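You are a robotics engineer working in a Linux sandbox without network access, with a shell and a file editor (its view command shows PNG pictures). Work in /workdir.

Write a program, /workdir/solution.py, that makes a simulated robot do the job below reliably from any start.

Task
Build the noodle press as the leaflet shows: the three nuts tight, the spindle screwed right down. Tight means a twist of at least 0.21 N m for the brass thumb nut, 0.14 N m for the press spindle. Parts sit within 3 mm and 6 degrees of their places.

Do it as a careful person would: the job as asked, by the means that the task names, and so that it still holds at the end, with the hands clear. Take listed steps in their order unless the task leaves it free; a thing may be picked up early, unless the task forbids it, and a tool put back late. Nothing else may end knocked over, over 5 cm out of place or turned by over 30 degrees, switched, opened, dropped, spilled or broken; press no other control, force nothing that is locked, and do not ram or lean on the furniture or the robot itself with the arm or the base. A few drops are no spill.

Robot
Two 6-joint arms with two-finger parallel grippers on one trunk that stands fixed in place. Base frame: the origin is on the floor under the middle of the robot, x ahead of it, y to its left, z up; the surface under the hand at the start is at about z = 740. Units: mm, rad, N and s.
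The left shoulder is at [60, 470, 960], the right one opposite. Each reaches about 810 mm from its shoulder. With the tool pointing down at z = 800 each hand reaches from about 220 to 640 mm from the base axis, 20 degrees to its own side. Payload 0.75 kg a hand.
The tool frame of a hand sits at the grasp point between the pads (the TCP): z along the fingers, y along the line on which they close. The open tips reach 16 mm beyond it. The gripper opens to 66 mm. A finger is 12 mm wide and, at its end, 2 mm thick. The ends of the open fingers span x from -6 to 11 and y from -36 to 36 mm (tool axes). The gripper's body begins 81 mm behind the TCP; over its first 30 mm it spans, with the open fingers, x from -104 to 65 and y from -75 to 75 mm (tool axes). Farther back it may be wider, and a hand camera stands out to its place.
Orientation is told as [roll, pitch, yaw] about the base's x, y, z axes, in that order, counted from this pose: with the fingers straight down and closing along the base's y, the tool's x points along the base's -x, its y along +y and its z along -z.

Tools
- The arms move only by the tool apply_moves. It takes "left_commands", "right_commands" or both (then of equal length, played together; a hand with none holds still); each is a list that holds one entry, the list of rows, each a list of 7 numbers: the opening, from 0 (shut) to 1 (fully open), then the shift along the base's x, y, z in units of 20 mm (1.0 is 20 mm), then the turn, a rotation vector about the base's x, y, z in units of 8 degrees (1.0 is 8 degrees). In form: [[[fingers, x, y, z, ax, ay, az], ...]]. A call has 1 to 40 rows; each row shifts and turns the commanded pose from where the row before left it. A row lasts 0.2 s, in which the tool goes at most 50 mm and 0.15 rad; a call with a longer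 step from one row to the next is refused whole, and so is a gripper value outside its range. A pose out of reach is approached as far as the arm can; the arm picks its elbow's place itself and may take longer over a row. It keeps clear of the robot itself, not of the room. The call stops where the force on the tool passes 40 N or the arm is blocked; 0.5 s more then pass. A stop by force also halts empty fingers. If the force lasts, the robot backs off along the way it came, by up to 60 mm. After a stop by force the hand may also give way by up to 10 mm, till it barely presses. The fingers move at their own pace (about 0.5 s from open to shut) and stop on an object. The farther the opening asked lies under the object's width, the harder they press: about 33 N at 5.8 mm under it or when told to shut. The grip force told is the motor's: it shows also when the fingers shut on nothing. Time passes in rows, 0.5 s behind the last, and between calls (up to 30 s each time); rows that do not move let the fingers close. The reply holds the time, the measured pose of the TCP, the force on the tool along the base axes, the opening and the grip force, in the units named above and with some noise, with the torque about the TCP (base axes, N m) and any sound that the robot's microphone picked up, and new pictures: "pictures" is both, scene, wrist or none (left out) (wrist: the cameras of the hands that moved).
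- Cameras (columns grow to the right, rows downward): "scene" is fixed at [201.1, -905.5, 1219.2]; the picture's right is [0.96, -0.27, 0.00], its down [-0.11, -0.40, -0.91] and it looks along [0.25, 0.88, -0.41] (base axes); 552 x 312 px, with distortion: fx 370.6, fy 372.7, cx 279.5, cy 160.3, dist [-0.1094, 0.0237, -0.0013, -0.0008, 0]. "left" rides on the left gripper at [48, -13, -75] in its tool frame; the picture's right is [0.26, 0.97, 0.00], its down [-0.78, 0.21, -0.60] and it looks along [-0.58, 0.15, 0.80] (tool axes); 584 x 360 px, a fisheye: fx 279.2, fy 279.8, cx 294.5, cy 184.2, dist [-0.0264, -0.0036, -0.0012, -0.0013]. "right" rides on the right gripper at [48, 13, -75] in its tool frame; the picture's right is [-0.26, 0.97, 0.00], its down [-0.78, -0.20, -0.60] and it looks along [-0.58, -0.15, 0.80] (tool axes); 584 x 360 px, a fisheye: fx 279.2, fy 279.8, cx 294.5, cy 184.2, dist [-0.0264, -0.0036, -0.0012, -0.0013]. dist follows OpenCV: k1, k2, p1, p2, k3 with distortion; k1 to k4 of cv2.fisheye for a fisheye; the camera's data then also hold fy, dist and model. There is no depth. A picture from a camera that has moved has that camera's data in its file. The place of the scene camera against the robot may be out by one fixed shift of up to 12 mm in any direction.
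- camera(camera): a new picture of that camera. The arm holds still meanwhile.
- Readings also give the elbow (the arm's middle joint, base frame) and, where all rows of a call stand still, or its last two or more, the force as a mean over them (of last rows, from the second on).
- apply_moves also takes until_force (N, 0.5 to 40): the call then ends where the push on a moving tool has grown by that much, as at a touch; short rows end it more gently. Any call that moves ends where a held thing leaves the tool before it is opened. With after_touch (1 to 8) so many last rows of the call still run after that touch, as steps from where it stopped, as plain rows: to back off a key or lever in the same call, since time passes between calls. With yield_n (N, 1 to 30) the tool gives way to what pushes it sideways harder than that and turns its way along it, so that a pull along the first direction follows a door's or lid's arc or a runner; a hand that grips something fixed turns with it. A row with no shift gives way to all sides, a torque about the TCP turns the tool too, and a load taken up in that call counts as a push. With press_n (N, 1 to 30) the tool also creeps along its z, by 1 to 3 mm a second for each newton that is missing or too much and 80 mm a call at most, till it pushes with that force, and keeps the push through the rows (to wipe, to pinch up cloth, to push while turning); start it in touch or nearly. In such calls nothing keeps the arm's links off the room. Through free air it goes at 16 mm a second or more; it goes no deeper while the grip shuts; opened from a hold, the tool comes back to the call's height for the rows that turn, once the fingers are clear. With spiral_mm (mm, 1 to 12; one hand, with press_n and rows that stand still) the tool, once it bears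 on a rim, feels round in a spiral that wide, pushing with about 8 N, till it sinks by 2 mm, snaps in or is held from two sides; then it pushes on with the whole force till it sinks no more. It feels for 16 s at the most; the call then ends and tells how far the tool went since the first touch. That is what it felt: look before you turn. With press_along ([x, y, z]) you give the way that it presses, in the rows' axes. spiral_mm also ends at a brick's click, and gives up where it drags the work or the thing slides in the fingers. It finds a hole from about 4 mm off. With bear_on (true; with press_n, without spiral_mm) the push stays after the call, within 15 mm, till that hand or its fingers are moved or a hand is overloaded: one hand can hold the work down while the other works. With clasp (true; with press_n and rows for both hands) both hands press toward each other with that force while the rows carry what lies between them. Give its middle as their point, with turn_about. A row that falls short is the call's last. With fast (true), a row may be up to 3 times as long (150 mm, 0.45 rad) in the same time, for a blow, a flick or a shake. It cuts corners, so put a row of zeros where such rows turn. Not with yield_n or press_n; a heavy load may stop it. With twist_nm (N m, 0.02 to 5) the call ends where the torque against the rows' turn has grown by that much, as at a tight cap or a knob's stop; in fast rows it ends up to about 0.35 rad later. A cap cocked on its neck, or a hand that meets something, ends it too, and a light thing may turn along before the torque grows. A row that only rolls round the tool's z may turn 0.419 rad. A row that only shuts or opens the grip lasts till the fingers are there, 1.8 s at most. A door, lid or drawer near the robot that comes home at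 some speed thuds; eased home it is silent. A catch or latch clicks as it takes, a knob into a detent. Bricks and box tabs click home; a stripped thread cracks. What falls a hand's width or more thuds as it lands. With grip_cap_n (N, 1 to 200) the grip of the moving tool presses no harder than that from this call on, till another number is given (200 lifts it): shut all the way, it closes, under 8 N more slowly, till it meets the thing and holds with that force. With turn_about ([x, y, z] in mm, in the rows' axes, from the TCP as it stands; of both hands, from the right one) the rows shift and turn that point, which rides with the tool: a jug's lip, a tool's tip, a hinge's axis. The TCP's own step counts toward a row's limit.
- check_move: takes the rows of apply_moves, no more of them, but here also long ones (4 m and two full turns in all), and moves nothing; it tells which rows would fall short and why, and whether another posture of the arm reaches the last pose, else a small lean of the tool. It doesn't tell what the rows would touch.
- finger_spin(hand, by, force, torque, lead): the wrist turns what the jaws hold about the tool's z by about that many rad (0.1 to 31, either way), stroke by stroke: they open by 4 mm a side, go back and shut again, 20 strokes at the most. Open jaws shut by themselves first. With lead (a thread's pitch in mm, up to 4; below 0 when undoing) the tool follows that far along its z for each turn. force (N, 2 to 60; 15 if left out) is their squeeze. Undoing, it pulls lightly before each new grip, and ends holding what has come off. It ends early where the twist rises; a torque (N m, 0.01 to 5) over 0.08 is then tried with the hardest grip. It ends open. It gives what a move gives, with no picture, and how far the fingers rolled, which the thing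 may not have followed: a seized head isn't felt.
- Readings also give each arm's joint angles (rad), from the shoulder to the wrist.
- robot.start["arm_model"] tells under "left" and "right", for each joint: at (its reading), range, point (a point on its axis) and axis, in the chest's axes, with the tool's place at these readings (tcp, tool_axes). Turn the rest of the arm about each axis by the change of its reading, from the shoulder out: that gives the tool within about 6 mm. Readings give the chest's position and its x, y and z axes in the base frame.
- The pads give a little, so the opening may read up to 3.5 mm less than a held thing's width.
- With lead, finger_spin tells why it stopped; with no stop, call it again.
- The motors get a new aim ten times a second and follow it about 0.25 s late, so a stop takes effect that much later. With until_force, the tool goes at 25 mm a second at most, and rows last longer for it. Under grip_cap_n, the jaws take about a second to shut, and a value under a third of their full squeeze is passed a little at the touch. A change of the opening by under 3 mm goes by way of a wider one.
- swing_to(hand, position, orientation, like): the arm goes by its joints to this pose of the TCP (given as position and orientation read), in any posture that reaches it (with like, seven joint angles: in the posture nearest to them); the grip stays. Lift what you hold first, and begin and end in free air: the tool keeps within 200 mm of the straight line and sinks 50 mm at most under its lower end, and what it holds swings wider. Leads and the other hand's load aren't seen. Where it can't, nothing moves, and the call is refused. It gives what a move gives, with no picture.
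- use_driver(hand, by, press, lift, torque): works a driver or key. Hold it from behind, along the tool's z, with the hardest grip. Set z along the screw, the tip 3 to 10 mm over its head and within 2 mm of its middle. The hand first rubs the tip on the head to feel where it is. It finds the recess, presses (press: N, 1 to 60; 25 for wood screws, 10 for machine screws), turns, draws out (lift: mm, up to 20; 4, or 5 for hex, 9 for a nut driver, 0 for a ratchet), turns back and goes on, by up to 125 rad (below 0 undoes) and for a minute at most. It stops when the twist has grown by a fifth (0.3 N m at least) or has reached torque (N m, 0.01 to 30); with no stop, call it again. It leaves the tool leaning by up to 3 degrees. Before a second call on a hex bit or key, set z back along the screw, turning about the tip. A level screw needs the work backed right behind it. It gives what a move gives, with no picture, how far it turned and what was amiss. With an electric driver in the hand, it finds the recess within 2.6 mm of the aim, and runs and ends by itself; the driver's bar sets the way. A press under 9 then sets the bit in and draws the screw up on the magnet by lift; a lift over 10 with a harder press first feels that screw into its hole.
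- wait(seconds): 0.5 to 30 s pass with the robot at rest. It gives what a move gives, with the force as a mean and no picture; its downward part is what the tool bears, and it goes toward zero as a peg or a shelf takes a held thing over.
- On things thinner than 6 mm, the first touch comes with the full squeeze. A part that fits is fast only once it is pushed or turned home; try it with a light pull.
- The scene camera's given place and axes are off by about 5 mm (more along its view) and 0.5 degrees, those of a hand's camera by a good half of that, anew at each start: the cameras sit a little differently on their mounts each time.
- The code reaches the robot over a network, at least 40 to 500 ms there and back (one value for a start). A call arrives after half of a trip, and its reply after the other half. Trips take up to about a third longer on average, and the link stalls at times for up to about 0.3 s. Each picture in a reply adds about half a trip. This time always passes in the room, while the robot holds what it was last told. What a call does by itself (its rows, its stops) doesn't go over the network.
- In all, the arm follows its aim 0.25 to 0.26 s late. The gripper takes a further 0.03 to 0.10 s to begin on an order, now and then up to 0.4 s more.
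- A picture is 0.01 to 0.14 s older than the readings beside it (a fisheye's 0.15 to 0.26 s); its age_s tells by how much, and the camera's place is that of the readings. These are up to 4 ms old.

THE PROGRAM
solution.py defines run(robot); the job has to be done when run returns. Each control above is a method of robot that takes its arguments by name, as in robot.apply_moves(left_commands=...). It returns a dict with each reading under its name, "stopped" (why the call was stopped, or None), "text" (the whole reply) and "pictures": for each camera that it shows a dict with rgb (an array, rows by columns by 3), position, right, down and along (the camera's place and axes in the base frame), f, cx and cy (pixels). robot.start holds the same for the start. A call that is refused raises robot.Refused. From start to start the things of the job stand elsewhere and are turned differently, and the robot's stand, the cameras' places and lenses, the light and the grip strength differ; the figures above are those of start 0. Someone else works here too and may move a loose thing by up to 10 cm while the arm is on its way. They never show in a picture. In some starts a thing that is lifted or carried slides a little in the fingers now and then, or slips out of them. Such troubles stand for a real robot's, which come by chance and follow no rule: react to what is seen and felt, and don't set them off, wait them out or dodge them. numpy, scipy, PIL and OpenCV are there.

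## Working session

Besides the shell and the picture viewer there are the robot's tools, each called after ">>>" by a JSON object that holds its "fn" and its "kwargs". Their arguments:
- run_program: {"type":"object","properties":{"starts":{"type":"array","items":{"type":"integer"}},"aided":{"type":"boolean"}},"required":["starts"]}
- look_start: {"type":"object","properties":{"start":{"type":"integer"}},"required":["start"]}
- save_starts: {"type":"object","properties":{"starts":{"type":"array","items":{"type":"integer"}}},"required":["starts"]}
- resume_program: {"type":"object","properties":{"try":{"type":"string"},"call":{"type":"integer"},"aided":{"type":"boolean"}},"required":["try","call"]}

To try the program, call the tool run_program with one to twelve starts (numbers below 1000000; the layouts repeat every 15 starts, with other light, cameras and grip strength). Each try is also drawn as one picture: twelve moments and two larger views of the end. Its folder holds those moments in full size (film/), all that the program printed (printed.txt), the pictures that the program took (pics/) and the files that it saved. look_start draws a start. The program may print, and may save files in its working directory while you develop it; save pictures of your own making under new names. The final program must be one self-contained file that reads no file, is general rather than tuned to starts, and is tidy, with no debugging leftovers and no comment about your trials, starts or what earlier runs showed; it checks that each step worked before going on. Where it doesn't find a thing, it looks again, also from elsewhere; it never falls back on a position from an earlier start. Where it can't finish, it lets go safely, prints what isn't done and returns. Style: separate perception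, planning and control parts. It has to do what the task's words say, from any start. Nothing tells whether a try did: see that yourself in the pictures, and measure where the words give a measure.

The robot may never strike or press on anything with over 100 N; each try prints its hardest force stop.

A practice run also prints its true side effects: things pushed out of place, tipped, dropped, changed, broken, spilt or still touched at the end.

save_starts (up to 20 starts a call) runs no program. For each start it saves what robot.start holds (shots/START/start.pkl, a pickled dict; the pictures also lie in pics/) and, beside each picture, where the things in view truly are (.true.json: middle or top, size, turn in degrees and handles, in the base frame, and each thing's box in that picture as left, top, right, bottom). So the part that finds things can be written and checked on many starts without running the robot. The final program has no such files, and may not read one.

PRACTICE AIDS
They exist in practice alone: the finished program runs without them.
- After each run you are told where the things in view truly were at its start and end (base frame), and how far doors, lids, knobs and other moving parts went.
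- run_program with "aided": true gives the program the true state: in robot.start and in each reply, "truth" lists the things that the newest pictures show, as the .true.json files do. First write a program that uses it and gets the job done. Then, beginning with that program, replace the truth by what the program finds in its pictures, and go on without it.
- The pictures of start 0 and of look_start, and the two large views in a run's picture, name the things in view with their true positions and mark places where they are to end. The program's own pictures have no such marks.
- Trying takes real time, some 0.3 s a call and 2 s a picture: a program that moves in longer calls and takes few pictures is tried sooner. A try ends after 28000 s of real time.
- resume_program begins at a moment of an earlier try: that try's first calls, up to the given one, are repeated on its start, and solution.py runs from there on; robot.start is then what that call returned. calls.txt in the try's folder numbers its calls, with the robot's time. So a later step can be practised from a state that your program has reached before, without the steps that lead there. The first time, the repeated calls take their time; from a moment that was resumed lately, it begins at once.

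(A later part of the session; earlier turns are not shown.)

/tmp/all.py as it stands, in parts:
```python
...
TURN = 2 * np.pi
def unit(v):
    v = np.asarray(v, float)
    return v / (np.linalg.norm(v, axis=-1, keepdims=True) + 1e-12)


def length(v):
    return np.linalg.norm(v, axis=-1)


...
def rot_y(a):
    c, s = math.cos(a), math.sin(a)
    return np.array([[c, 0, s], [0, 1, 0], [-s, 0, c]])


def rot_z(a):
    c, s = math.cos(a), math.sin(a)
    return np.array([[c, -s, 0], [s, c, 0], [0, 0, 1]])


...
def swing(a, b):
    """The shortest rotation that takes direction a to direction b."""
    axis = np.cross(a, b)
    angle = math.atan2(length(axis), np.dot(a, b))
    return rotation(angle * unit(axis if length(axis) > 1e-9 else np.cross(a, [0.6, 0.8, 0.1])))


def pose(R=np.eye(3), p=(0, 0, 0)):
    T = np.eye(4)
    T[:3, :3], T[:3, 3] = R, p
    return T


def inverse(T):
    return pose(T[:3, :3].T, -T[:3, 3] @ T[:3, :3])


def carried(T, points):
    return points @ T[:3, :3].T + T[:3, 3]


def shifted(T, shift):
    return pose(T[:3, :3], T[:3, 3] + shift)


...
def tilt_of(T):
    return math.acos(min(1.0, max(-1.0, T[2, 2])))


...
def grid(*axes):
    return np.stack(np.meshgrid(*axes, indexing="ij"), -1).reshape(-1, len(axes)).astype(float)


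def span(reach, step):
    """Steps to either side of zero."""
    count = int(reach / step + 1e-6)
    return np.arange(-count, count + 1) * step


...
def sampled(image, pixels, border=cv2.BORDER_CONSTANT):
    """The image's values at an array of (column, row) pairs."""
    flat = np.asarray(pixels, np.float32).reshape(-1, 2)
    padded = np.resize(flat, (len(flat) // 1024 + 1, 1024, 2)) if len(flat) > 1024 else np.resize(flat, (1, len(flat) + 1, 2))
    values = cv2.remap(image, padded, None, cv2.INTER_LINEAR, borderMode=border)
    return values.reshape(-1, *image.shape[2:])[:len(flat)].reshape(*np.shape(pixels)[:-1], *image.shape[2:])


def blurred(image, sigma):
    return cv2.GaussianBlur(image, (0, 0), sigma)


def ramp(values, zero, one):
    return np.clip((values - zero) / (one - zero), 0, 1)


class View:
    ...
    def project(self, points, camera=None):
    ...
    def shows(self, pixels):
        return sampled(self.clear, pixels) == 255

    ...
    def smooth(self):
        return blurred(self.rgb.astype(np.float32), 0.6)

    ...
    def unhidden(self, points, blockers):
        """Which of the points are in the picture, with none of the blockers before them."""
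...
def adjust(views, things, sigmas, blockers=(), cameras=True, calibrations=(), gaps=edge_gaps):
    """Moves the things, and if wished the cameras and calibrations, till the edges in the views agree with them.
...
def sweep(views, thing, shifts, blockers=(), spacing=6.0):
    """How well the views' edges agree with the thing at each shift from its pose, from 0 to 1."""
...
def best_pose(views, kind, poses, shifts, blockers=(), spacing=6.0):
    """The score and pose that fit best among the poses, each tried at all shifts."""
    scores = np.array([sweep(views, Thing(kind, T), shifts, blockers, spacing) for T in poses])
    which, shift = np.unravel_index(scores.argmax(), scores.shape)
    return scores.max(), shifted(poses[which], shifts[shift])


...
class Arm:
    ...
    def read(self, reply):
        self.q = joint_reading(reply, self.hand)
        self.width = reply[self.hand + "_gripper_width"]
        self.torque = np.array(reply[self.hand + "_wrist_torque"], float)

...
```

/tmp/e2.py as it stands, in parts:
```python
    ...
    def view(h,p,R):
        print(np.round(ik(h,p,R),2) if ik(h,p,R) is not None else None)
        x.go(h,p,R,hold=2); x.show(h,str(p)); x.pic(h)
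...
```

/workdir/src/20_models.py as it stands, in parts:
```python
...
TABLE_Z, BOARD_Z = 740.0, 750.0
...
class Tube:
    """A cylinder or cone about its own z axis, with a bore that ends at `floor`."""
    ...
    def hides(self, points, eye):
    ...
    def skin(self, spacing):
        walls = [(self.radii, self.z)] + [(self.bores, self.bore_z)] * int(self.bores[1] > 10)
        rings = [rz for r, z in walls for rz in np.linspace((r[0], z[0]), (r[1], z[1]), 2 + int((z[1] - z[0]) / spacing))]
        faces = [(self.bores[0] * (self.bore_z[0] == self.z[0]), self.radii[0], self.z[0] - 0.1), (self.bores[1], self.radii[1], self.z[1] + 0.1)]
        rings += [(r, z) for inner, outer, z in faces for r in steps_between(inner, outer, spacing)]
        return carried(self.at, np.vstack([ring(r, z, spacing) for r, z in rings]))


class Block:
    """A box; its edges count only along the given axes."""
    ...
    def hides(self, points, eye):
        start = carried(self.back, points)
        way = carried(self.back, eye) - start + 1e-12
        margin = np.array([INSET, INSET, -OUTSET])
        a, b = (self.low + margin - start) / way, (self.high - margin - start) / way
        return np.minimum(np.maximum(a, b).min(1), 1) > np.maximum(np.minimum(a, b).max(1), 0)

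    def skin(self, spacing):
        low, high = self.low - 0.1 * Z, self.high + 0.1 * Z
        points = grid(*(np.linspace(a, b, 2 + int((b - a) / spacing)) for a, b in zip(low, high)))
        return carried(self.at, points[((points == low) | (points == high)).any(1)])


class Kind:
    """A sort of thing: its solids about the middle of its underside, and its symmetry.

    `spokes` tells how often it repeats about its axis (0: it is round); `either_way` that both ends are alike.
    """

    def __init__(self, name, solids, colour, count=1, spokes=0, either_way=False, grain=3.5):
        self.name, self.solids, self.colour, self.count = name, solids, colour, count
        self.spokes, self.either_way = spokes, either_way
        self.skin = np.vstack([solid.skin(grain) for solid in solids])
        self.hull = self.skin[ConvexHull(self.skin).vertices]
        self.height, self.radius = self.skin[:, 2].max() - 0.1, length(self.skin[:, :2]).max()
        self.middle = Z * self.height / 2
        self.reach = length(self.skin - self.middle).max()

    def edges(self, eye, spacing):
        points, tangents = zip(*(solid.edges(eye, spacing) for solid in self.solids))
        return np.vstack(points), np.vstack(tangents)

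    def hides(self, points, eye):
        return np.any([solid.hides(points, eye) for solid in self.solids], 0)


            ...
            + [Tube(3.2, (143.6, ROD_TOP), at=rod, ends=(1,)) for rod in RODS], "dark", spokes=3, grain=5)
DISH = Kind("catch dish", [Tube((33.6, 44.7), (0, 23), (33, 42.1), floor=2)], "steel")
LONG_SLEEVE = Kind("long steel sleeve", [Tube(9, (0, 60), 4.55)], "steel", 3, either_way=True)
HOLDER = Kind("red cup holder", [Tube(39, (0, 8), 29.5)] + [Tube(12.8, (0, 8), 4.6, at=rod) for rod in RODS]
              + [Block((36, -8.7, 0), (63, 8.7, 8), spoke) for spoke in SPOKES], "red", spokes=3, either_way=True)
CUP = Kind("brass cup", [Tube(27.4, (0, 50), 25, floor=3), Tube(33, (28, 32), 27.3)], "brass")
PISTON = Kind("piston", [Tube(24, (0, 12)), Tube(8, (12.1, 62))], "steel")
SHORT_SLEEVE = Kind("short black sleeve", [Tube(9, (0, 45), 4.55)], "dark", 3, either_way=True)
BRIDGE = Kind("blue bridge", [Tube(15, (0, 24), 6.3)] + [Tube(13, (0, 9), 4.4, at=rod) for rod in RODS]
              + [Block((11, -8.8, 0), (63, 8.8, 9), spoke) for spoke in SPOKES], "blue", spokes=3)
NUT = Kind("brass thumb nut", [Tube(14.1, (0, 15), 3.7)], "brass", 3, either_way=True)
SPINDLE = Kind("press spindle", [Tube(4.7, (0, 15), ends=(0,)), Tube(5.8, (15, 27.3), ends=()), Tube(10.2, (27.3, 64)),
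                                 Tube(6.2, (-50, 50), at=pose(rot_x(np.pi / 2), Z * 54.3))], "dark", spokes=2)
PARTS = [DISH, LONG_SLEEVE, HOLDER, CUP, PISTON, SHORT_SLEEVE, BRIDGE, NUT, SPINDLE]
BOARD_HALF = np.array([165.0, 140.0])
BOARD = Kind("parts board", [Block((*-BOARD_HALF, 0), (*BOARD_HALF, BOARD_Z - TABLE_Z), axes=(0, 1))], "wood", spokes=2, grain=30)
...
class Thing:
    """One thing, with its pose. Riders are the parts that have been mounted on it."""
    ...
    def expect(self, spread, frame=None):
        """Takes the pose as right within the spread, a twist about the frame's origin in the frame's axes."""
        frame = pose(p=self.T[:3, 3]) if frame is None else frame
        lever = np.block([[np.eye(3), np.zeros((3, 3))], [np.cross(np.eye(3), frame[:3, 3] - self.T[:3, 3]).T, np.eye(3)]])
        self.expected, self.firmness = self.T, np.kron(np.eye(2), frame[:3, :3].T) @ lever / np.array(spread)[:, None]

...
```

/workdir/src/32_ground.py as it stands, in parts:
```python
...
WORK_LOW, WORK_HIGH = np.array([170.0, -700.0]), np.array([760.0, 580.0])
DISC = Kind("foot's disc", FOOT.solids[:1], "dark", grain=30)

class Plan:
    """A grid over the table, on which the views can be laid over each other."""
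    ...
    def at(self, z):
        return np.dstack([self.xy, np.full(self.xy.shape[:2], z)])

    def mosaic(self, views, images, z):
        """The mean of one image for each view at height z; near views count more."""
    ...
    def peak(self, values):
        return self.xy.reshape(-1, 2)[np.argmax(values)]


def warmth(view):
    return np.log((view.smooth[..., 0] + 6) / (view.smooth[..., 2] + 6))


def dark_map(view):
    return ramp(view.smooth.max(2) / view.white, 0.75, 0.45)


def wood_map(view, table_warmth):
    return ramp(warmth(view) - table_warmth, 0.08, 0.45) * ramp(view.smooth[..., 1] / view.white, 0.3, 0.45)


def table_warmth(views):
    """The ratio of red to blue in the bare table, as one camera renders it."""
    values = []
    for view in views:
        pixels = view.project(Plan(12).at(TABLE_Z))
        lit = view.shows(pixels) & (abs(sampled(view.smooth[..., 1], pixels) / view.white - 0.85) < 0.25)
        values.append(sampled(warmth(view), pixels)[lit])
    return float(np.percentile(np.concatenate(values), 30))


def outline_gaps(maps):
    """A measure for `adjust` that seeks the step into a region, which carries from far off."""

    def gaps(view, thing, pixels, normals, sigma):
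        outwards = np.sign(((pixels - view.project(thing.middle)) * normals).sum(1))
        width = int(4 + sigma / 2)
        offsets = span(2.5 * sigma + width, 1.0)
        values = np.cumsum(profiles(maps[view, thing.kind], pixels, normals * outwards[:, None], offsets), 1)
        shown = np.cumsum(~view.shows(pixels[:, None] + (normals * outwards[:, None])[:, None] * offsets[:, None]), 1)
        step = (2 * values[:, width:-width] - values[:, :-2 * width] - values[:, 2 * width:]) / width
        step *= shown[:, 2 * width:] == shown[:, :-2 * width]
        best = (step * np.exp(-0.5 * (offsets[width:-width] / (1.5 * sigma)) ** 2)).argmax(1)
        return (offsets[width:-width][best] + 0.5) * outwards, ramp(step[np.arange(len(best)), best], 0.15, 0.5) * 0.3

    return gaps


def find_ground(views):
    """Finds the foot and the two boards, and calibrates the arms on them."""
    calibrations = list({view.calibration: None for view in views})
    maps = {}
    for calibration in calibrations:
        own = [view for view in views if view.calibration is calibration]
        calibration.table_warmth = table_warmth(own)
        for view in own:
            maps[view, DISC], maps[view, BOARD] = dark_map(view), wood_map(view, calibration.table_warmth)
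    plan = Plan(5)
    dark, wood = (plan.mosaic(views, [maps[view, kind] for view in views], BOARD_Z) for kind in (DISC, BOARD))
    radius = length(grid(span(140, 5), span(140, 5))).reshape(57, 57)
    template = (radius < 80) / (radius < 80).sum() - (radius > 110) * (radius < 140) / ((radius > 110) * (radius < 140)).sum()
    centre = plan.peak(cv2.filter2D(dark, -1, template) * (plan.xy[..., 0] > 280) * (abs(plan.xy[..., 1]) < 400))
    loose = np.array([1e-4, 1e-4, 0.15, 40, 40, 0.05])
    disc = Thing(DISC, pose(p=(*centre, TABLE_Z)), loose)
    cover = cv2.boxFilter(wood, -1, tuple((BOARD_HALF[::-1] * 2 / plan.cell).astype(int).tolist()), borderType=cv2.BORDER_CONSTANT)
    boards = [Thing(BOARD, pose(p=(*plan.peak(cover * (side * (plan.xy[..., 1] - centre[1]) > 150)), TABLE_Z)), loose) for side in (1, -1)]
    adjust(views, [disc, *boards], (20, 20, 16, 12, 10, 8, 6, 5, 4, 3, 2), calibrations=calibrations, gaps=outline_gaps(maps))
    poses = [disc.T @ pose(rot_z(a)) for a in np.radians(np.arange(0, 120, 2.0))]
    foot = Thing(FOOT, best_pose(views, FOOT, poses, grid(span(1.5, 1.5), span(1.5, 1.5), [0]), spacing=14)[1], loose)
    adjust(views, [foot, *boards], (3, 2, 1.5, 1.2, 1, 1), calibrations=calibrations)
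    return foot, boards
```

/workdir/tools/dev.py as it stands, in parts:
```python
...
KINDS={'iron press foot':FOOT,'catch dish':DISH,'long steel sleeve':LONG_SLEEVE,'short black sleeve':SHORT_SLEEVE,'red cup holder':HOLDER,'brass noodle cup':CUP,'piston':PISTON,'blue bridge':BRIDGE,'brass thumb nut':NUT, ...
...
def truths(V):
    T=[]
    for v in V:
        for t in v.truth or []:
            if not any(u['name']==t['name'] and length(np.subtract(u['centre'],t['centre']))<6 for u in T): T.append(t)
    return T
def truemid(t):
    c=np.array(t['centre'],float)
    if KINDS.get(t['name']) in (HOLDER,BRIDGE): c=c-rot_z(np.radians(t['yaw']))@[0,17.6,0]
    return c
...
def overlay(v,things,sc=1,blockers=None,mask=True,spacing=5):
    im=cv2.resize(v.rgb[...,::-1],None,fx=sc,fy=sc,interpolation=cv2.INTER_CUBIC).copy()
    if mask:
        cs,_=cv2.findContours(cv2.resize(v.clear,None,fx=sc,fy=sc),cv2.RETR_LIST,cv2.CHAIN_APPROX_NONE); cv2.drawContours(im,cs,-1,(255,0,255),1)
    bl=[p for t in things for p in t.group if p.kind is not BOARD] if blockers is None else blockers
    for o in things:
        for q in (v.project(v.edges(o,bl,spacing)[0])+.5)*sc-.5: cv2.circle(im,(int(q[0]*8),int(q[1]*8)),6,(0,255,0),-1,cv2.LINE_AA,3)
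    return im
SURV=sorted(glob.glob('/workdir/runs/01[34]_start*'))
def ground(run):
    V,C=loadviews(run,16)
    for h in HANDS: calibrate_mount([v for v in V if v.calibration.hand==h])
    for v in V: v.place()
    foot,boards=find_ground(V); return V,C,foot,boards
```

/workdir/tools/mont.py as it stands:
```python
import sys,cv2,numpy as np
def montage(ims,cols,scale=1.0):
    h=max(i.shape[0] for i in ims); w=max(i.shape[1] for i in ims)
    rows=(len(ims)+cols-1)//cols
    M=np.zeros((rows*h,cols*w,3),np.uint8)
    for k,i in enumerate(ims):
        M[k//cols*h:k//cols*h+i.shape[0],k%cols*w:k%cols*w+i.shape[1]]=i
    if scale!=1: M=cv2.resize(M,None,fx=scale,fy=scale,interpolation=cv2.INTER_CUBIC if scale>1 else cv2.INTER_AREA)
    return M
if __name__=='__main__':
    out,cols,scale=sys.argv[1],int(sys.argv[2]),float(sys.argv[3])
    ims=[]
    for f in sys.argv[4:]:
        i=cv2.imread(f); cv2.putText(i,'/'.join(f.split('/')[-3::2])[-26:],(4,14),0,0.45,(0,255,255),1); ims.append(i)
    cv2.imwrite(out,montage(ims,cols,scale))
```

View /workdir/view/a.png

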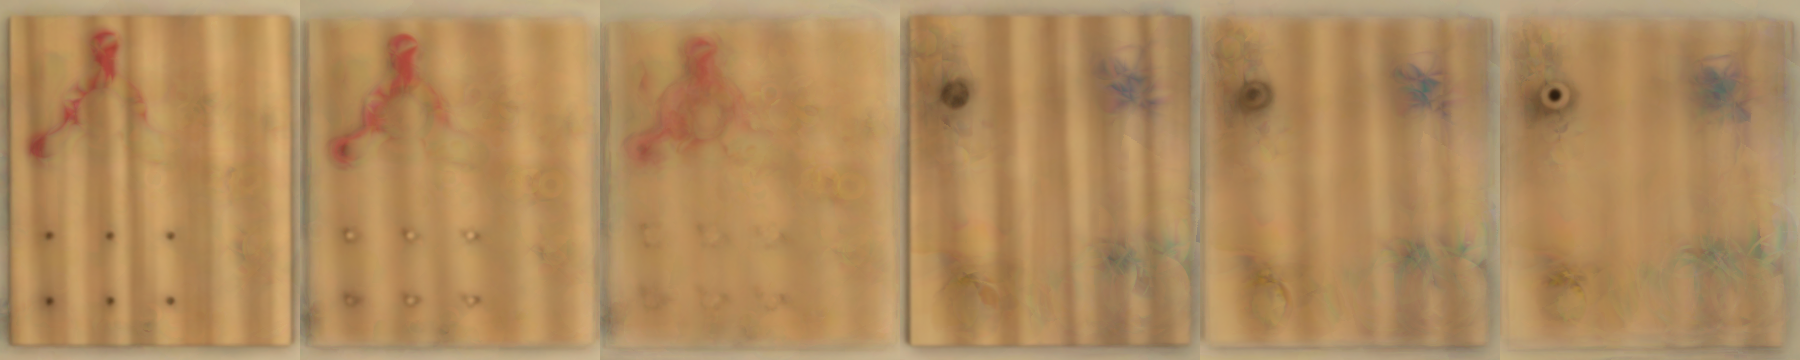

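View /workdir/view/b.png

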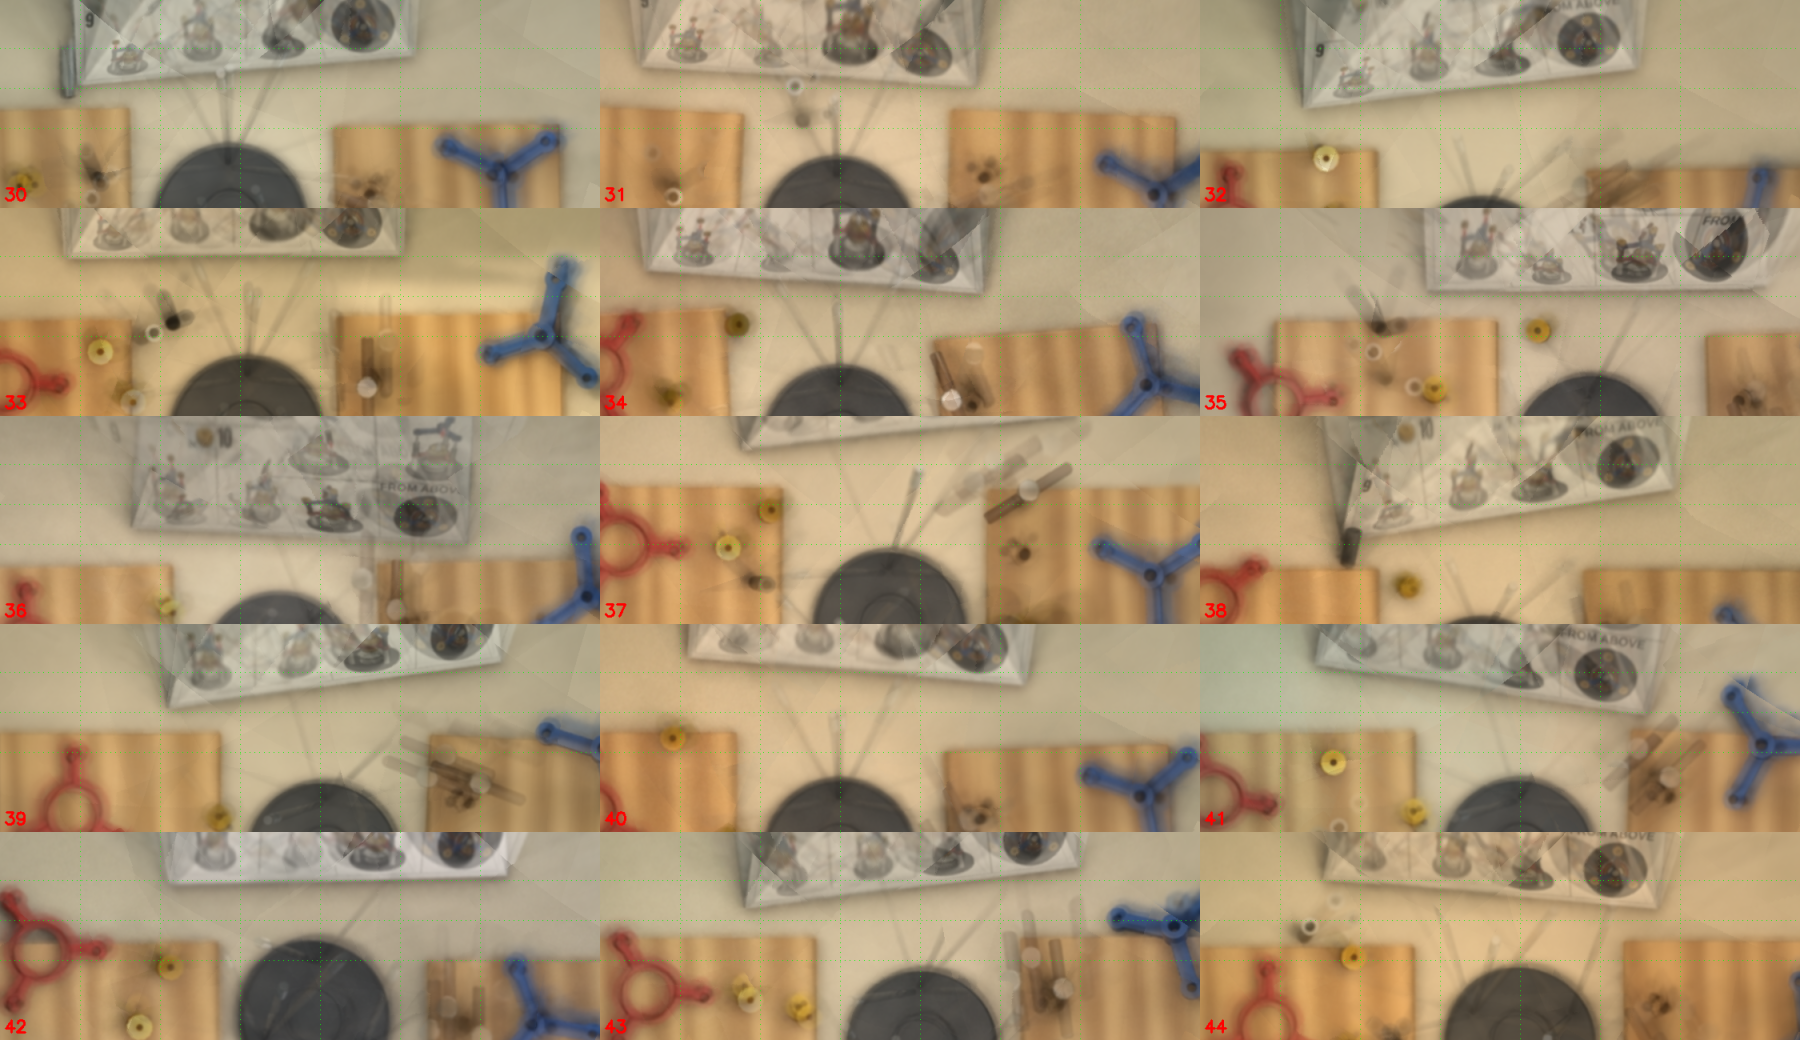

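```bash
cd /workdir; python3 - <<'E'
s=open('src/20_models.py').read()
s=s.replace('''    `spokes` tells how often it repeats about its axis (0: it is round); `either_way` that both ends are alike.
    """

    def __init__(self, name, solids, colour, count=1, spokes=0, either_way=False, grain=3.5):
        self.name, self.solids, self.colour, self.count = name, solids, colour, count
''','''    `spokes` tells how often it repeats about its axis (0: it is round), `either_way` that both ends are alike,
    and `rests` at which tilts (degrees) it can lie on a table.
    """

    def __init__(self, name, solids, colour, count=1, spokes=0, either_way=False, rests=(0,), grain=3.5):
        self.name, self.solids, self.colour, self.count, self.rests = name, solids, colour, count, rests
''')
s=s.replace('floor=2)], "steel")','floor=2)], "steel", rests=(0, 180))')
s=s.replace('"steel", 3, either_way=True)','"steel", 3, either_way=True, rests=(0, 90))').replace('"dark", 3, either_way=True)','"dark", 3, either_way=True, rests=(0, 90))').replace('"brass", 3, either_way=True)','"brass", 3, either_way=True, rests=(0, 90))')
s=s.replace('27.3)], "brass")','27.3)], "brass", rests=(0, 79, 107, 180))').replace('(12.1, 62))], "steel")','(12.1, 62))], "steel", rests=(0, 108))').replace('"blue", spokes=3)','"blue", spokes=3, rests=(0, 180))').replace('"dark", spokes=2)','"dark", spokes=2, rests=(0, 86))')
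s=s.replace('''
FLAT =''','''PEGS = Kind("pegs", [Tube(3, (10, 22), at=pose(p=p)) for p in grid([-55, -120], [-20, 40, 100], [0])], "wood")
STAND = Kind("spindle stand", [Tube(12, (10, 32), 5.5, at=pose(p=(85, 95, 0)))], "wood")
LEAFLET = Kind("leaflet", [Block((0, -210, -1), (297, 210, 0), pose(rot_y(-1.1)), axes=(0, 1))], "steel", grain=12)

FLAT =''')
open('src/20_models.py','w').write(s)

s=open('src/32_ground.py').read()
a=s.index('def warmth'); b=s.index('def table_warmth')
s=s[:a]+'''def warmth(view):
    return np.log((view.smooth[..., 0] + 0.03 * view.white) / (view.smooth[..., 2] + 0.03 * view.white))


def colour_map(view, colour):
    """How much each pixel looks like a material, from 0 to 1."""
    red, green, blue = np.moveaxis(view.smooth / view.white + 0.03, 2, 0)
    warm, light = np.log(red / blue) - view.calibration.table_warmth, np.maximum(red, np.maximum(green, blue))
    greenish = np.log(green / np.sqrt(red * blue))
    maps = {
        "disc": lambda: ramp(light, 0.78, 0.48),
        "dark": lambda: ramp(light, 0.62, 0.38),
        "wood": lambda: ramp(warm, 0.08, 0.35) * ramp(green, 0.33, 0.48),
        "red": lambda: ramp(greenish, -0.03, -0.18),
        "blue": lambda: ramp(warm, -0.35, -0.6),
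        "brass": lambda: ramp(greenish, 0.15, 0.28),
        "steel": lambda: ramp(warm, -0.04, -0.14),
    }
    return maps[colour]().astype(np.float32)


'''+s[b:]
s=s.replace('FOOT.solids[:1], "dark"','FOOT.solids[:1], "disc"')
s=s.replace("maps[view, DISC], maps[view, BOARD] = dark_map(view), wood_map(view, calibration.table_warmth)","maps.update({(view, kind): colour_map(view, kind.colour) for kind in (DISC, BOARD)})")
s+='''

def find_leaflet(views, boards):
    """Finds the leaflet, which leans back behind the gap between the boards."""
    maps = {(view, LEAFLET): colour_map(view, "steel") * (1 - colour_map(view, "dark")) for view in views}
    between = np.mean([board.middle for board in boards], 0)
    plan = Plan(5, (between[0] + 120, between[1] - 340), (between[0] + 420, between[1] + 340))
    paper = plan.mosaic(views, [maps[view, LEAFLET] for view in views], BOARD_Z)
    step = np.outer(np.sign(span(30, 5)), np.ones(81))
    base = plan.peak(cv2.filter2D(paper, -1, step, borderType=cv2.BORDER_REPLICATE))
    leaflet = Thing(LEAFLET, pose(p=(*base, TABLE_Z)), LEAFLET_SPREAD)
    adjust(views, [leaflet], (16, 12, 10, 8, 6, 4, 3, 2), cameras=False, gaps=outline_gaps(maps))
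    return leaflet
LEAFLET_SPREAD=[1e-4, .3, 0.15, 30, 30, 0.05]
'''
open('src/32_ground.py','w').write(s)
E
cat > /tmp/t.py <<'E'
exec(open('/workdir/tools/dev.py').read())
ims=[]
for run in SURV:
    V,C,foot,boards=ground(run); l=find_leaflet(V,boards); a=l.T[:3,3].copy(); m=adjust(V,[l],(3,2,1.5,1),cameras=False)
    print(run[-2:],a,l.T[:3,3],np.degrees(Rotation.from_matrix(l.T[:3,:3]).as_euler('xyz')),np.array(m[l]))
    if run[-2:] in('36','38','41'): ims+=[overlay(V[i],[l]) for i in (0,2,7,8)]
cv2.imwrite('view/a.png',montage(ims,4,.8))
E
python3 /tmp/t.py
```

```text
30 [674.53  -8.73 740.03] [674.2   -7.58 740.06] [0.04 0.98 4.34] [  0.67 878.  ]
31 [666.78  40.03 740.02] [665.39  40.36 740.04] [-0.05  1.67 -3.06] [  0.66 872.  ]
32 [651.66 -39.12 740.04] [650.99 -38.51 740.04] [0.07 1.2  6.39] [  0.65 913.  ]
33 [701.94   6.49 740.04] [702.45   7.   740.07] [ 0.    0.72 -0.25] [  0.7 815. ]
34 [670.38  33.54 740.04] [670.44  34.19 740.08] [-0.01  0.35 -3.25] [  0.68 805.  ]
35 [ 658.59 -193.43  740.03] [ 657.64 -193.49  740.01] [0.   0.49 0.48] [  0.75 682.  ]
36 [611.81 -75.84 740.03] [611.85 -74.29 740.04] [-0.01  0.63 -2.76] [  0.59 988.  ]
37 [742.15 -88.15 740.03] [742.86 -87.8  740.08] [0.03 0.53 5.58] [  0.69 609.  ]
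38 [638.4  -86.64 740.03] [638.14 -85.02 740.07] [0.06 0.79 8.55] [  0.66 788.  ]
39 [ 685.04 -118.15  740.04] [ 684.6  -117.86  740.04] [0.01 0.03 7.91] [  0.7 770. ]
40 [703.99 -22.61 740.03] [704.32 -21.63 740.08] [-0.06  1.29 -5.71] [  0.69 790.  ]
41 [ 602.42 -431.17  740.01] [ 603.64 -432.21  740.02] [-0.36  8.1  -4.98] [  0.25 905.  ]
42 [ 700.19 -123.71  740.03] [ 700.84 -123.92  740.12] [ 0.   -0.    1.44] [  0.69 711.  ]
43 [692.57 -91.55 740.04] [692.13 -90.59 740.03] [0.07 1.07 6.82] [  0.72 745.  ]
44 [684.78 -65.08 740.02] [683.73 -63.93 740.03] [-0.08  1.5  -5.35] [  0.75 818.  ]
```

View /workdir/view/a.png

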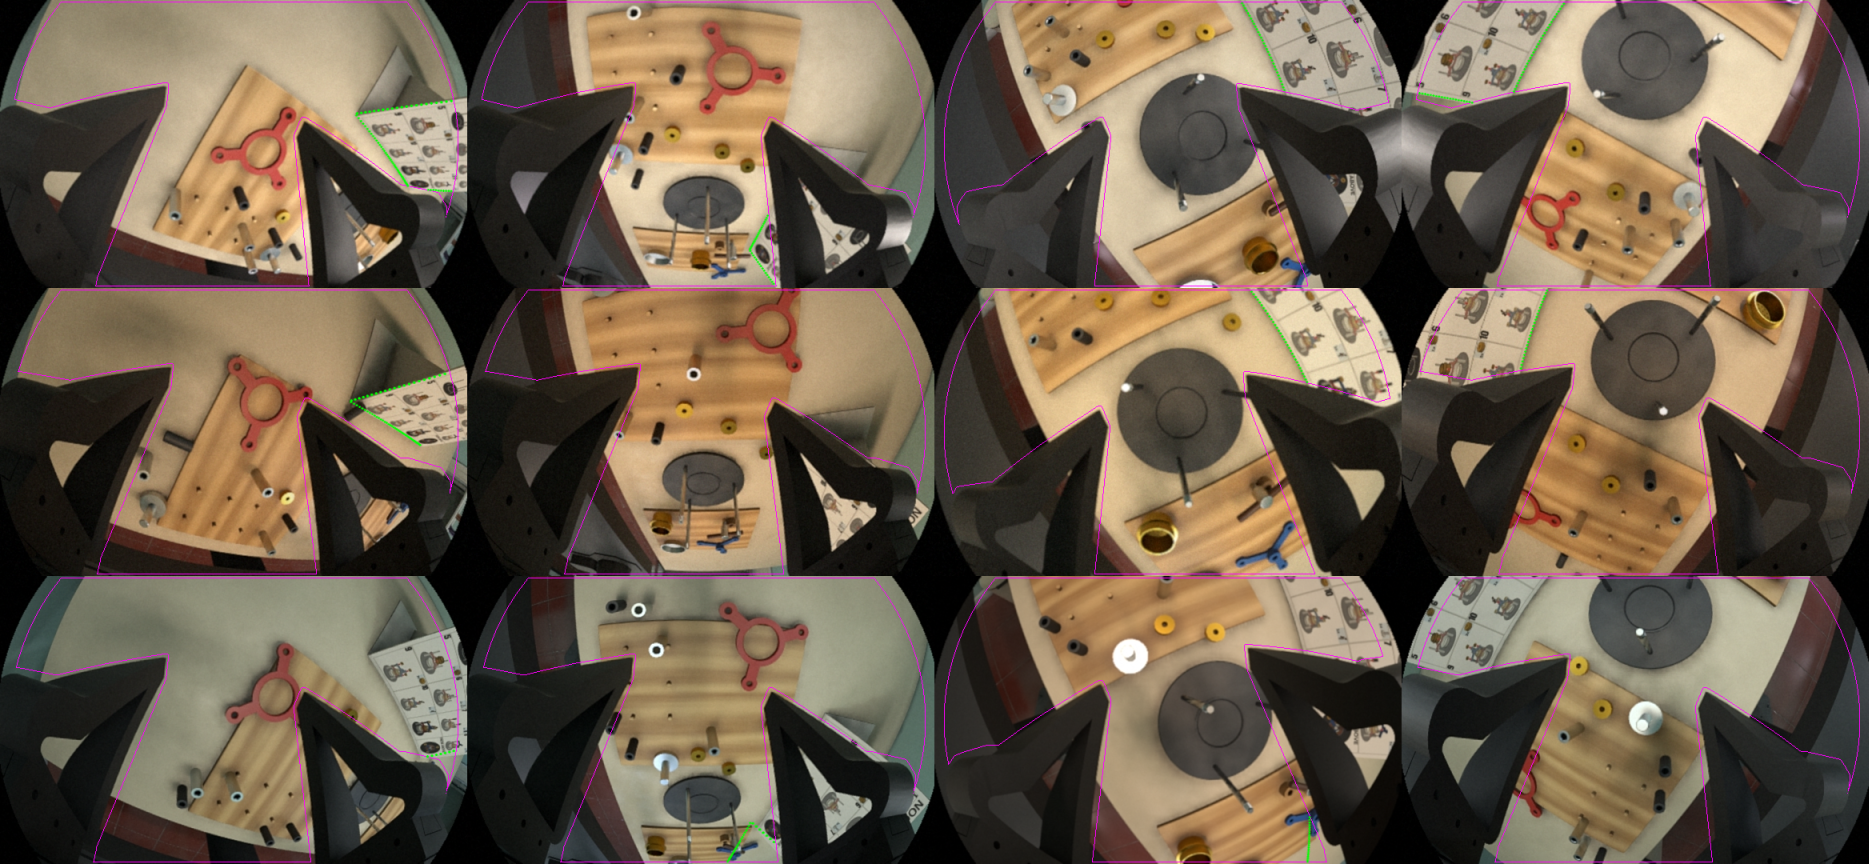

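```bash
cd /workdir; python3 - <<'E'
s=open('src/20_models.py').read()
s=s.replace("rot_y(-1.1)","rot_y(-1.085)")
open('src/20_models.py','w').write(s)
s=open('src/32_ground.py').read()
a=s.index('def warmth'); b=s.index('def outline_gaps')
s=s[:a]+'''def hues(view):
    """For each pixel how warm, how greenish and how light it is."""
    red, green, blue = np.moveaxis(view.smooth / view.white + 0.03, 2, 0)
    return np.dstack([np.log(red / blue), np.log(green / np.sqrt(red * blue)), np.maximum(red, np.maximum(green, blue))])


def on_boards(boards, points, margin=0.0):
    """Which of the points lie over a board that is widened by the margin."""
    local = [carried(inverse(board.T), points)[..., :2] for board in boards]
    return np.any([(abs(p) < BOARD_HALF + margin).all(-1) for p in local], 0)


def balance(views, boards=()):
    """Notes in each view the hue that bare table has there; without boards, one rough hue for all the views."""
    points, found = Plan(10, (250, -640), (640, 520)).at(TABLE_Z + 5).reshape(-1, 3), []
    for view in views:
        pixels = view.project(points)
        values = sampled(hues(view), pixels)
        if boards:
            values[on_boards(boards, points), :2] -= WOOD_HUE
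        found.append(values[view.shows(pixels) & (values[:, 2] > 0.65), :2])
    overall = np.percentile(np.vstack(found + [[(0.3, 0.06)]]), 50 if boards else 30, axis=0)
    for view, values in zip(views, found):
        view.table_hue = np.median(values, 0) if boards and len(values) > 40 else overall


def colour_map(view, colour):
    """How much each pixel looks like a material, from 0 to 1."""
    warm, greenish, light = np.moveaxis(hues(view) - [*view.table_hue, 0], 2, 0)
    maps = {
        "iron": lambda: ramp(light, 0.78, 0.48),
        "dark": lambda: ramp(light, 0.62, 0.38),
        "wood": lambda: ramp(warm, 0.08, 0.35) * ramp(light, 0.4, 0.55),
        "red": lambda: ramp(greenish, -0.09, -0.24),
        "blue": lambda: ramp(warm, -0.35, -0.6),
        "brass": lambda: ramp(greenish, 0.09, 0.22),
        "steel": lambda: ramp(warm, -0.04, -0.14),
    }
    return maps[colour]().astype(np.float32)


'''+s[b:]
s=s.replace('"disc", grain=30)','"iron", grain=30)\nWOOD_HUE = (0.37, 0.03)')
a=s.index('    maps = {}\n'); b=s.index('    plan = Plan(5)\n')
s=s[:a]+'''    for calibration in calibrations:
        balance([view for view in views if view.calibration is calibration])
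    maps = {(view, kind): colour_map(view, kind.colour) for view in views for kind in (DISC, BOARD)}
'''+s[b:]
s=s.replace("    return foot, boards\n","    balance(views, boards)\n    return foot, boards\n")
a=s.index('def find_leaflet')
s=s[:a]+'''def find_leaflet(views, boards):
    """Finds the leaflet, which leans back behind the gap between the boards."""
    maps = {(view, LEAFLET): colour_map(view, "steel") * (1 - colour_map(view, "dark")) for view in views}
    between = np.mean([board.middle for board in boards], 0)
    plan = Plan(5, (between[0] + 120, between[1] - 300), (between[0] + 420, between[1] + 300))
    paper = plan.mosaic(views, [maps[view, LEAFLET] for view in views], BOARD_Z)
    step = np.outer(np.sign(span(30, 5)), np.ones(81))
    base = plan.peak(cv2.filter2D(paper, -1, step, borderType=cv2.BORDER_REPLICATE) * (abs(plan.xy[..., 1] - between[1]) < 100))
    fits = {}
    for start in [base, *(between[:2] + [ahead, 0] for ahead in (200, 240, 280))]:
        leaflet = Thing(LEAFLET, pose(p=(*start, TABLE_Z)), [1e-4, 1e-4, 0.15, 30, 30, 0.05])
        adjust(views, [leaflet], (16, 12, 10, 8, 6, 4, 3, 2), cameras=False, gaps=outline_gaps(maps))
        fits[leaflet] = adjust(views, [leaflet], (3, 2, 1.5), cameras=False)[leaflet][0]
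        if fits[leaflet] > 0.5:
            break
    return max(fits, key=fits.get)
'''
open('src/32_ground.py','w').write(s)
E
cat > src/34_parts.py <<'E'


# ======================================================================================
# Perception: finding the loose parts
# ======================================================================================

FREE = np.array([0.15, 0.15, 0.15, 5.0, 5.0, 4.0])
ASKEW = np.array([0.04, 0.04, 0.04, 2.0, 2.0, 1.0])


def resting(kind, tilt):
    """The pose of a kind tilted about y, with its middle over the origin and its lowest point at height 0."""
    R = rot_y(math.radians(tilt))
    return pose(R, np.r_[-(R @ kind.middle)[:2], -(kind.hull @ R[2]).min() - 0.1])


def attitudes(kind, tilt):
    """Poses of a kind at a tilt, in all ways that it may face."""
    rest, level = resting(kind, tilt), tilt % 180 == 0
    step = min(0.5, 8.0 / (kind.radius if level else kind.reach * max(abs(math.sin(math.radians(tilt))), 0.3)))
    if level:
        yaws = np.arange(0, TURN / kind.spokes, step) if kind.spokes else [0.0]
    else:
        yaws = np.arange(0, np.pi if kind.either_way and tilt == 90 else TURN, step)
    if level or tilt in kind.rests or not kind.spokes:
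        return [pose(rot_z(yaw)) @ rest for yaw in yaws]
    return [pose(rot_z(yaw)) @ rest @ pose(rot_z(spin)) for yaw in np.arange(0, TURN, TURN / 6) for spin in np.arange(0, TURN / kind.spokes, 0.2)]


def painted_out(image, view, things):
    """The image with the things blacked out."""
    for thing in things:
        for piece in thing.kind.pieces:
            points = carried(thing.T, piece)
            if (unit(points - view.eye) @ view.pose[:3, 2]).min() > -0.2:
                outline = cv2.convexHull(view.project(points).round().astype(np.int32))
                cv2.fillConvexPoly(image, outline, 0)
                cv2.polylines(image, [outline], True, 0, 5)
    return image


def closest_views(views, point, count):
    showing = [view for view in views if view.shows(view.project(point))]
    return sorted(showing, key=lambda view: length(point - view.eye))[:count]


def colour_share(views, thing, maps, blockers):
    """How much of what should show of the thing has its colour."""
    points = thing.skin[::3]
    values = [sampled(maps[view], view.project(points[view.unhidden(points, {thing, *blockers})])) for view in views]
    return float(np.concatenate(values + [np.zeros(5)]).mean())


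def seat(thing, boards):
    """Puts a thing that stands level exactly on its ground; else leaves it as it was seen."""
    kind, axis = thing.kind, thing.T[:3, 2]
    if kind.either_way and axis[2] < 0:
        thing.T = thing.T @ pose(rot_y(np.pi), 2 * kind.middle)
    bottom = thing.T[2, 3]
    ground = min((TABLE_Z, BOARD_Z), key=lambda z: abs(z - bottom))
    backed = on_boards(boards, thing.middle, 4 if ground == BOARD_Z else -4) == (ground == BOARD_Z)
    if backed and abs(bottom - ground) < 4 and tilt_of(thing.T) < 0.02 + 2.0 / kind.reach:
        middle, R = thing.middle, swing(thing.T[:3, 2], Z) @ thing.T[:3, :3]
        thing.T = pose(R, (*middle[:2], ground))
        thing.expect(FLAT)
    else:
        thing.expect(ASKEW)


def sightings(views, kind, tilts, maps, plan, boards, known):
    """Fitted things of a kind wherever the views show its colour, each with its score."""
    found = []
    for tilt in tilts:
        points = carried(resting(kind, tilt), kind.skin)
        tops = points[~Thing(kind, resting(kind, tilt)).hides(points, Z * 1e4)]
        size = length(tops[:, :2]).max()
        blobs = blurred(plan.mosaic(views, [maps[view] for view in views], TABLE_Z + 5 + np.median(tops[:, 2])), 0.45 * size / plan.cell)
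        least = max(0.02, 0.15 * blobs.max())
        for _ in range(2 * kind.count + 2):
            if blobs.max() < least:
                break
            spot = np.r_[plan.peak(blobs), 0]
            blobs[length(plan.xy - spot[:2]) < max(size, 14)] = 0
            near = closest_views(views, spot + Z * 765, 7)
            grounds = {BOARD_Z if on_boards(boards, spot, margin) else TABLE_Z for margin in (-size, 6)}
            poses = [shifted(T, spot + Z * ground) for T in attitudes(kind, tilt) for ground in grounds]
            shifts = grid(*[span(6 + 0.22 * size, 2.0)] * 2, [0])
            score, T = best_pose(near[:4], kind, poses, shifts, spacing=8)
            if score > 0.2:
                thing = Thing(kind, T, FREE)
                adjust(near, [thing], (3, 2.5, 2, 1.5, 1.2, 1), known, cameras=False)
                seat(thing, boards)
                adjust(near, [thing], (1.5, 1), known, cameras=False)
                found.append((sweep(near, thing, np.zeros((1, 3)), known)[0], colour_share(near, thing, maps, known), thing))
    return found
E
python3 - <<'E'
s=open('/workdir/src/20_models.py').read()
s=s.replace('''        self.skin = np.vstack([solid.skin(grain) for solid in solids])
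        self.hull = self.skin[ConvexHull(self.skin).vertices]
''','''        skins = [solid.skin(grain) for solid in solids]
        self.skin, self.pieces = np.vstack(skins), [skin[ConvexHull(skin).vertices] for skin in skins]
        self.hull = self.skin[ConvexHull(self.skin).vertices]
''')
s=s.replace('''"steel", grain=12)''','''"steel", grain=12)
LEAFLET.pieces = [np.vstack([LEAFLET.skin[::7], grid([0, 140], np.linspace(-210, 210, 9), [0])])]''')
open('/workdir/src/20_models.py','w').write(s)
E
cat > /tmp/t.py <<'E'
exec(open('/workdir/tools/dev.py').read())
ab=lambda k:k.name.split()[-1][:3] if 'sleeve' not in k.name else k.name[0].upper()
for run in SURV[int(sys.argv[1])::2]:
    V,C,foot,boards=ground(run); t0=time.time(); l=find_leaflet(V,boards); T=truths(V)
    known=[foot,l,Thing(PEGS,boards[0].T),Thing(STAND,boards[1].T)]; o=''
    plan=Plan(3)
    for kind in [HOLDER,BRIDGE,CUP,NUT,SPINDLE,DISH,SHORT_SLEEVE,PISTON,LONG_SLEEVE]:
        maps={v:painted_out(colour_map(v,kind.colour) if kind is not LONG_SLEEVE else np.maximum(colour_map(v,'steel'),colour_map(v,'dark')),v,known) for v in V}
        F=sorted(sightings(V,kind,kind.rests,maps,plan,boards,known),key=lambda f:-f[0]); o+=' '+ab(kind); got=[]
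        for s,c,th in F:
            if any(length(th.middle-g.middle)<5 for g in got): continue
            d=[(length(truemid(t)-th.middle),t) for t in T if KINDS.get(t['name']) is kind]; e,t=min(d,key=lambda d:d[0])
            ok=e<14 and abs(t['tilt']-np.degrees(tilt_of(th.T)))<6
            if ok and not any(length(th.middle-g.middle)<14 for g in got): known.append(th); got.append(th); o+=' %d/%d'%(s*100,c*100)
            elif not ok and s>.33: o+=' [%d/%d%s]'%(s*100,c*100,'t%d:%d'%(np.degrees(tilt_of(th.T)),t['tilt']) if e<14 else '')
        if len(got)<kind.count: o+=' MISS'
    print(run[-2:],l.T[:2,3].round(),round(time.time()-t0),o,flush=True)
E
export OPENBLAS_NUM_THREADS=1; python3 /tmp/t.py 0 > /tmp/o0 2>&1 & sleep 1; python3 /tmp/t.py 1 > /tmp/o1 2>&1; wait; cat /tmp/o0 /tmp/o1
```

```text
Traceback (most recent call last):
  File "/tmp/t.py", line 9, in <module>
    F=sorted(sightings(V,kind,kind.rests,maps,plan,boards,known),key=lambda f:-f[0]); o+=' '+ab(kind); got=[]
             ~~~~~~~~~^^^^^^^^^^^^^^^^^^^^^^^^^^^^^^^^^^^^^^^^^^
  File "/tmp/all.py", line 879, in sightings
    near = closest_views(views, spot + Z * 765, 7)
  File "/tmp/all.py", line 838, in closest_views
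    showing = [view for view in views if view.shows(view.project(point))]
                                         ~~~~~~~~~~^^^^^^^^^^^^^^^^^^^^^
  File "/tmp/all.py", line 489, in shows
    return sampled(self.clear, pixels) == 255
           ~~~~~~~^^^^^^^^^^^^^^^^^^^^
  File "/tmp/all.py", line 429, in sampled
    return values.reshape(-1, *image.shape[2:])[:len(flat)].reshape(*np.shape(pixels)[:-1], *image.shape[2:])
           ~~~~~~~~~~~~~~~~~~~~~~~~~~~~~~~~~~~~~~~~~~~~~~~~~~~~~~~~^^^^^^^^^^^^^^^^^^^^^^^^^^^^^^^^^^^^^^^^^^
TypeError: reshape() takes exactly 1 argument (0 given)
Traceback (most recent call last):
  File "/tmp/t.py", line 9, in <module>
    F=sorted(sightings(V,kind,kind.rests,maps,plan,boards,known),key=lambda f:-f[0]); o+=' '+ab(kind); got=[]
             ~~~~~~~~~^^^^^^^^^^^^^^^^^^^^^^^^^^^^^^^^^^^^^^^^^^
  File "/tmp/all.py", line 879, in sightings
    near = closest_views(views, spot + Z * 765, 7)
  File "/tmp/all.py", line 838, in closest_views
    showing = [view for view in views if view.shows(view.project(point))]
                                         ~~~~~~~~~~^^^^^^^^^^^^^^^^^^^^^
  File "/tmp/all.py", line 489, in shows
    return sampled(self.clear, pixels) == 255
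           ~~~~~~~^^^^^^^^^^^^^^^^^^^^
  File "/tmp/all.py", line 429, in sampled
    return values.reshape(-1, *image.shape[2:])[:len(flat)].reshape(*np.shape(pixels)[:-1], *image.shape[2:])
           ~~~~~~~~~~~~~~~~~~~~~~~~~~~~~~~~~~~~~~~~~~~~~~~~~~~~~~~~^^^^^^^^^^^^^^^^^^^^^^^^^^^^^^^^^^^^^^^^^^
TypeError: reshape() takes exactly 1 argument (0 given)
```

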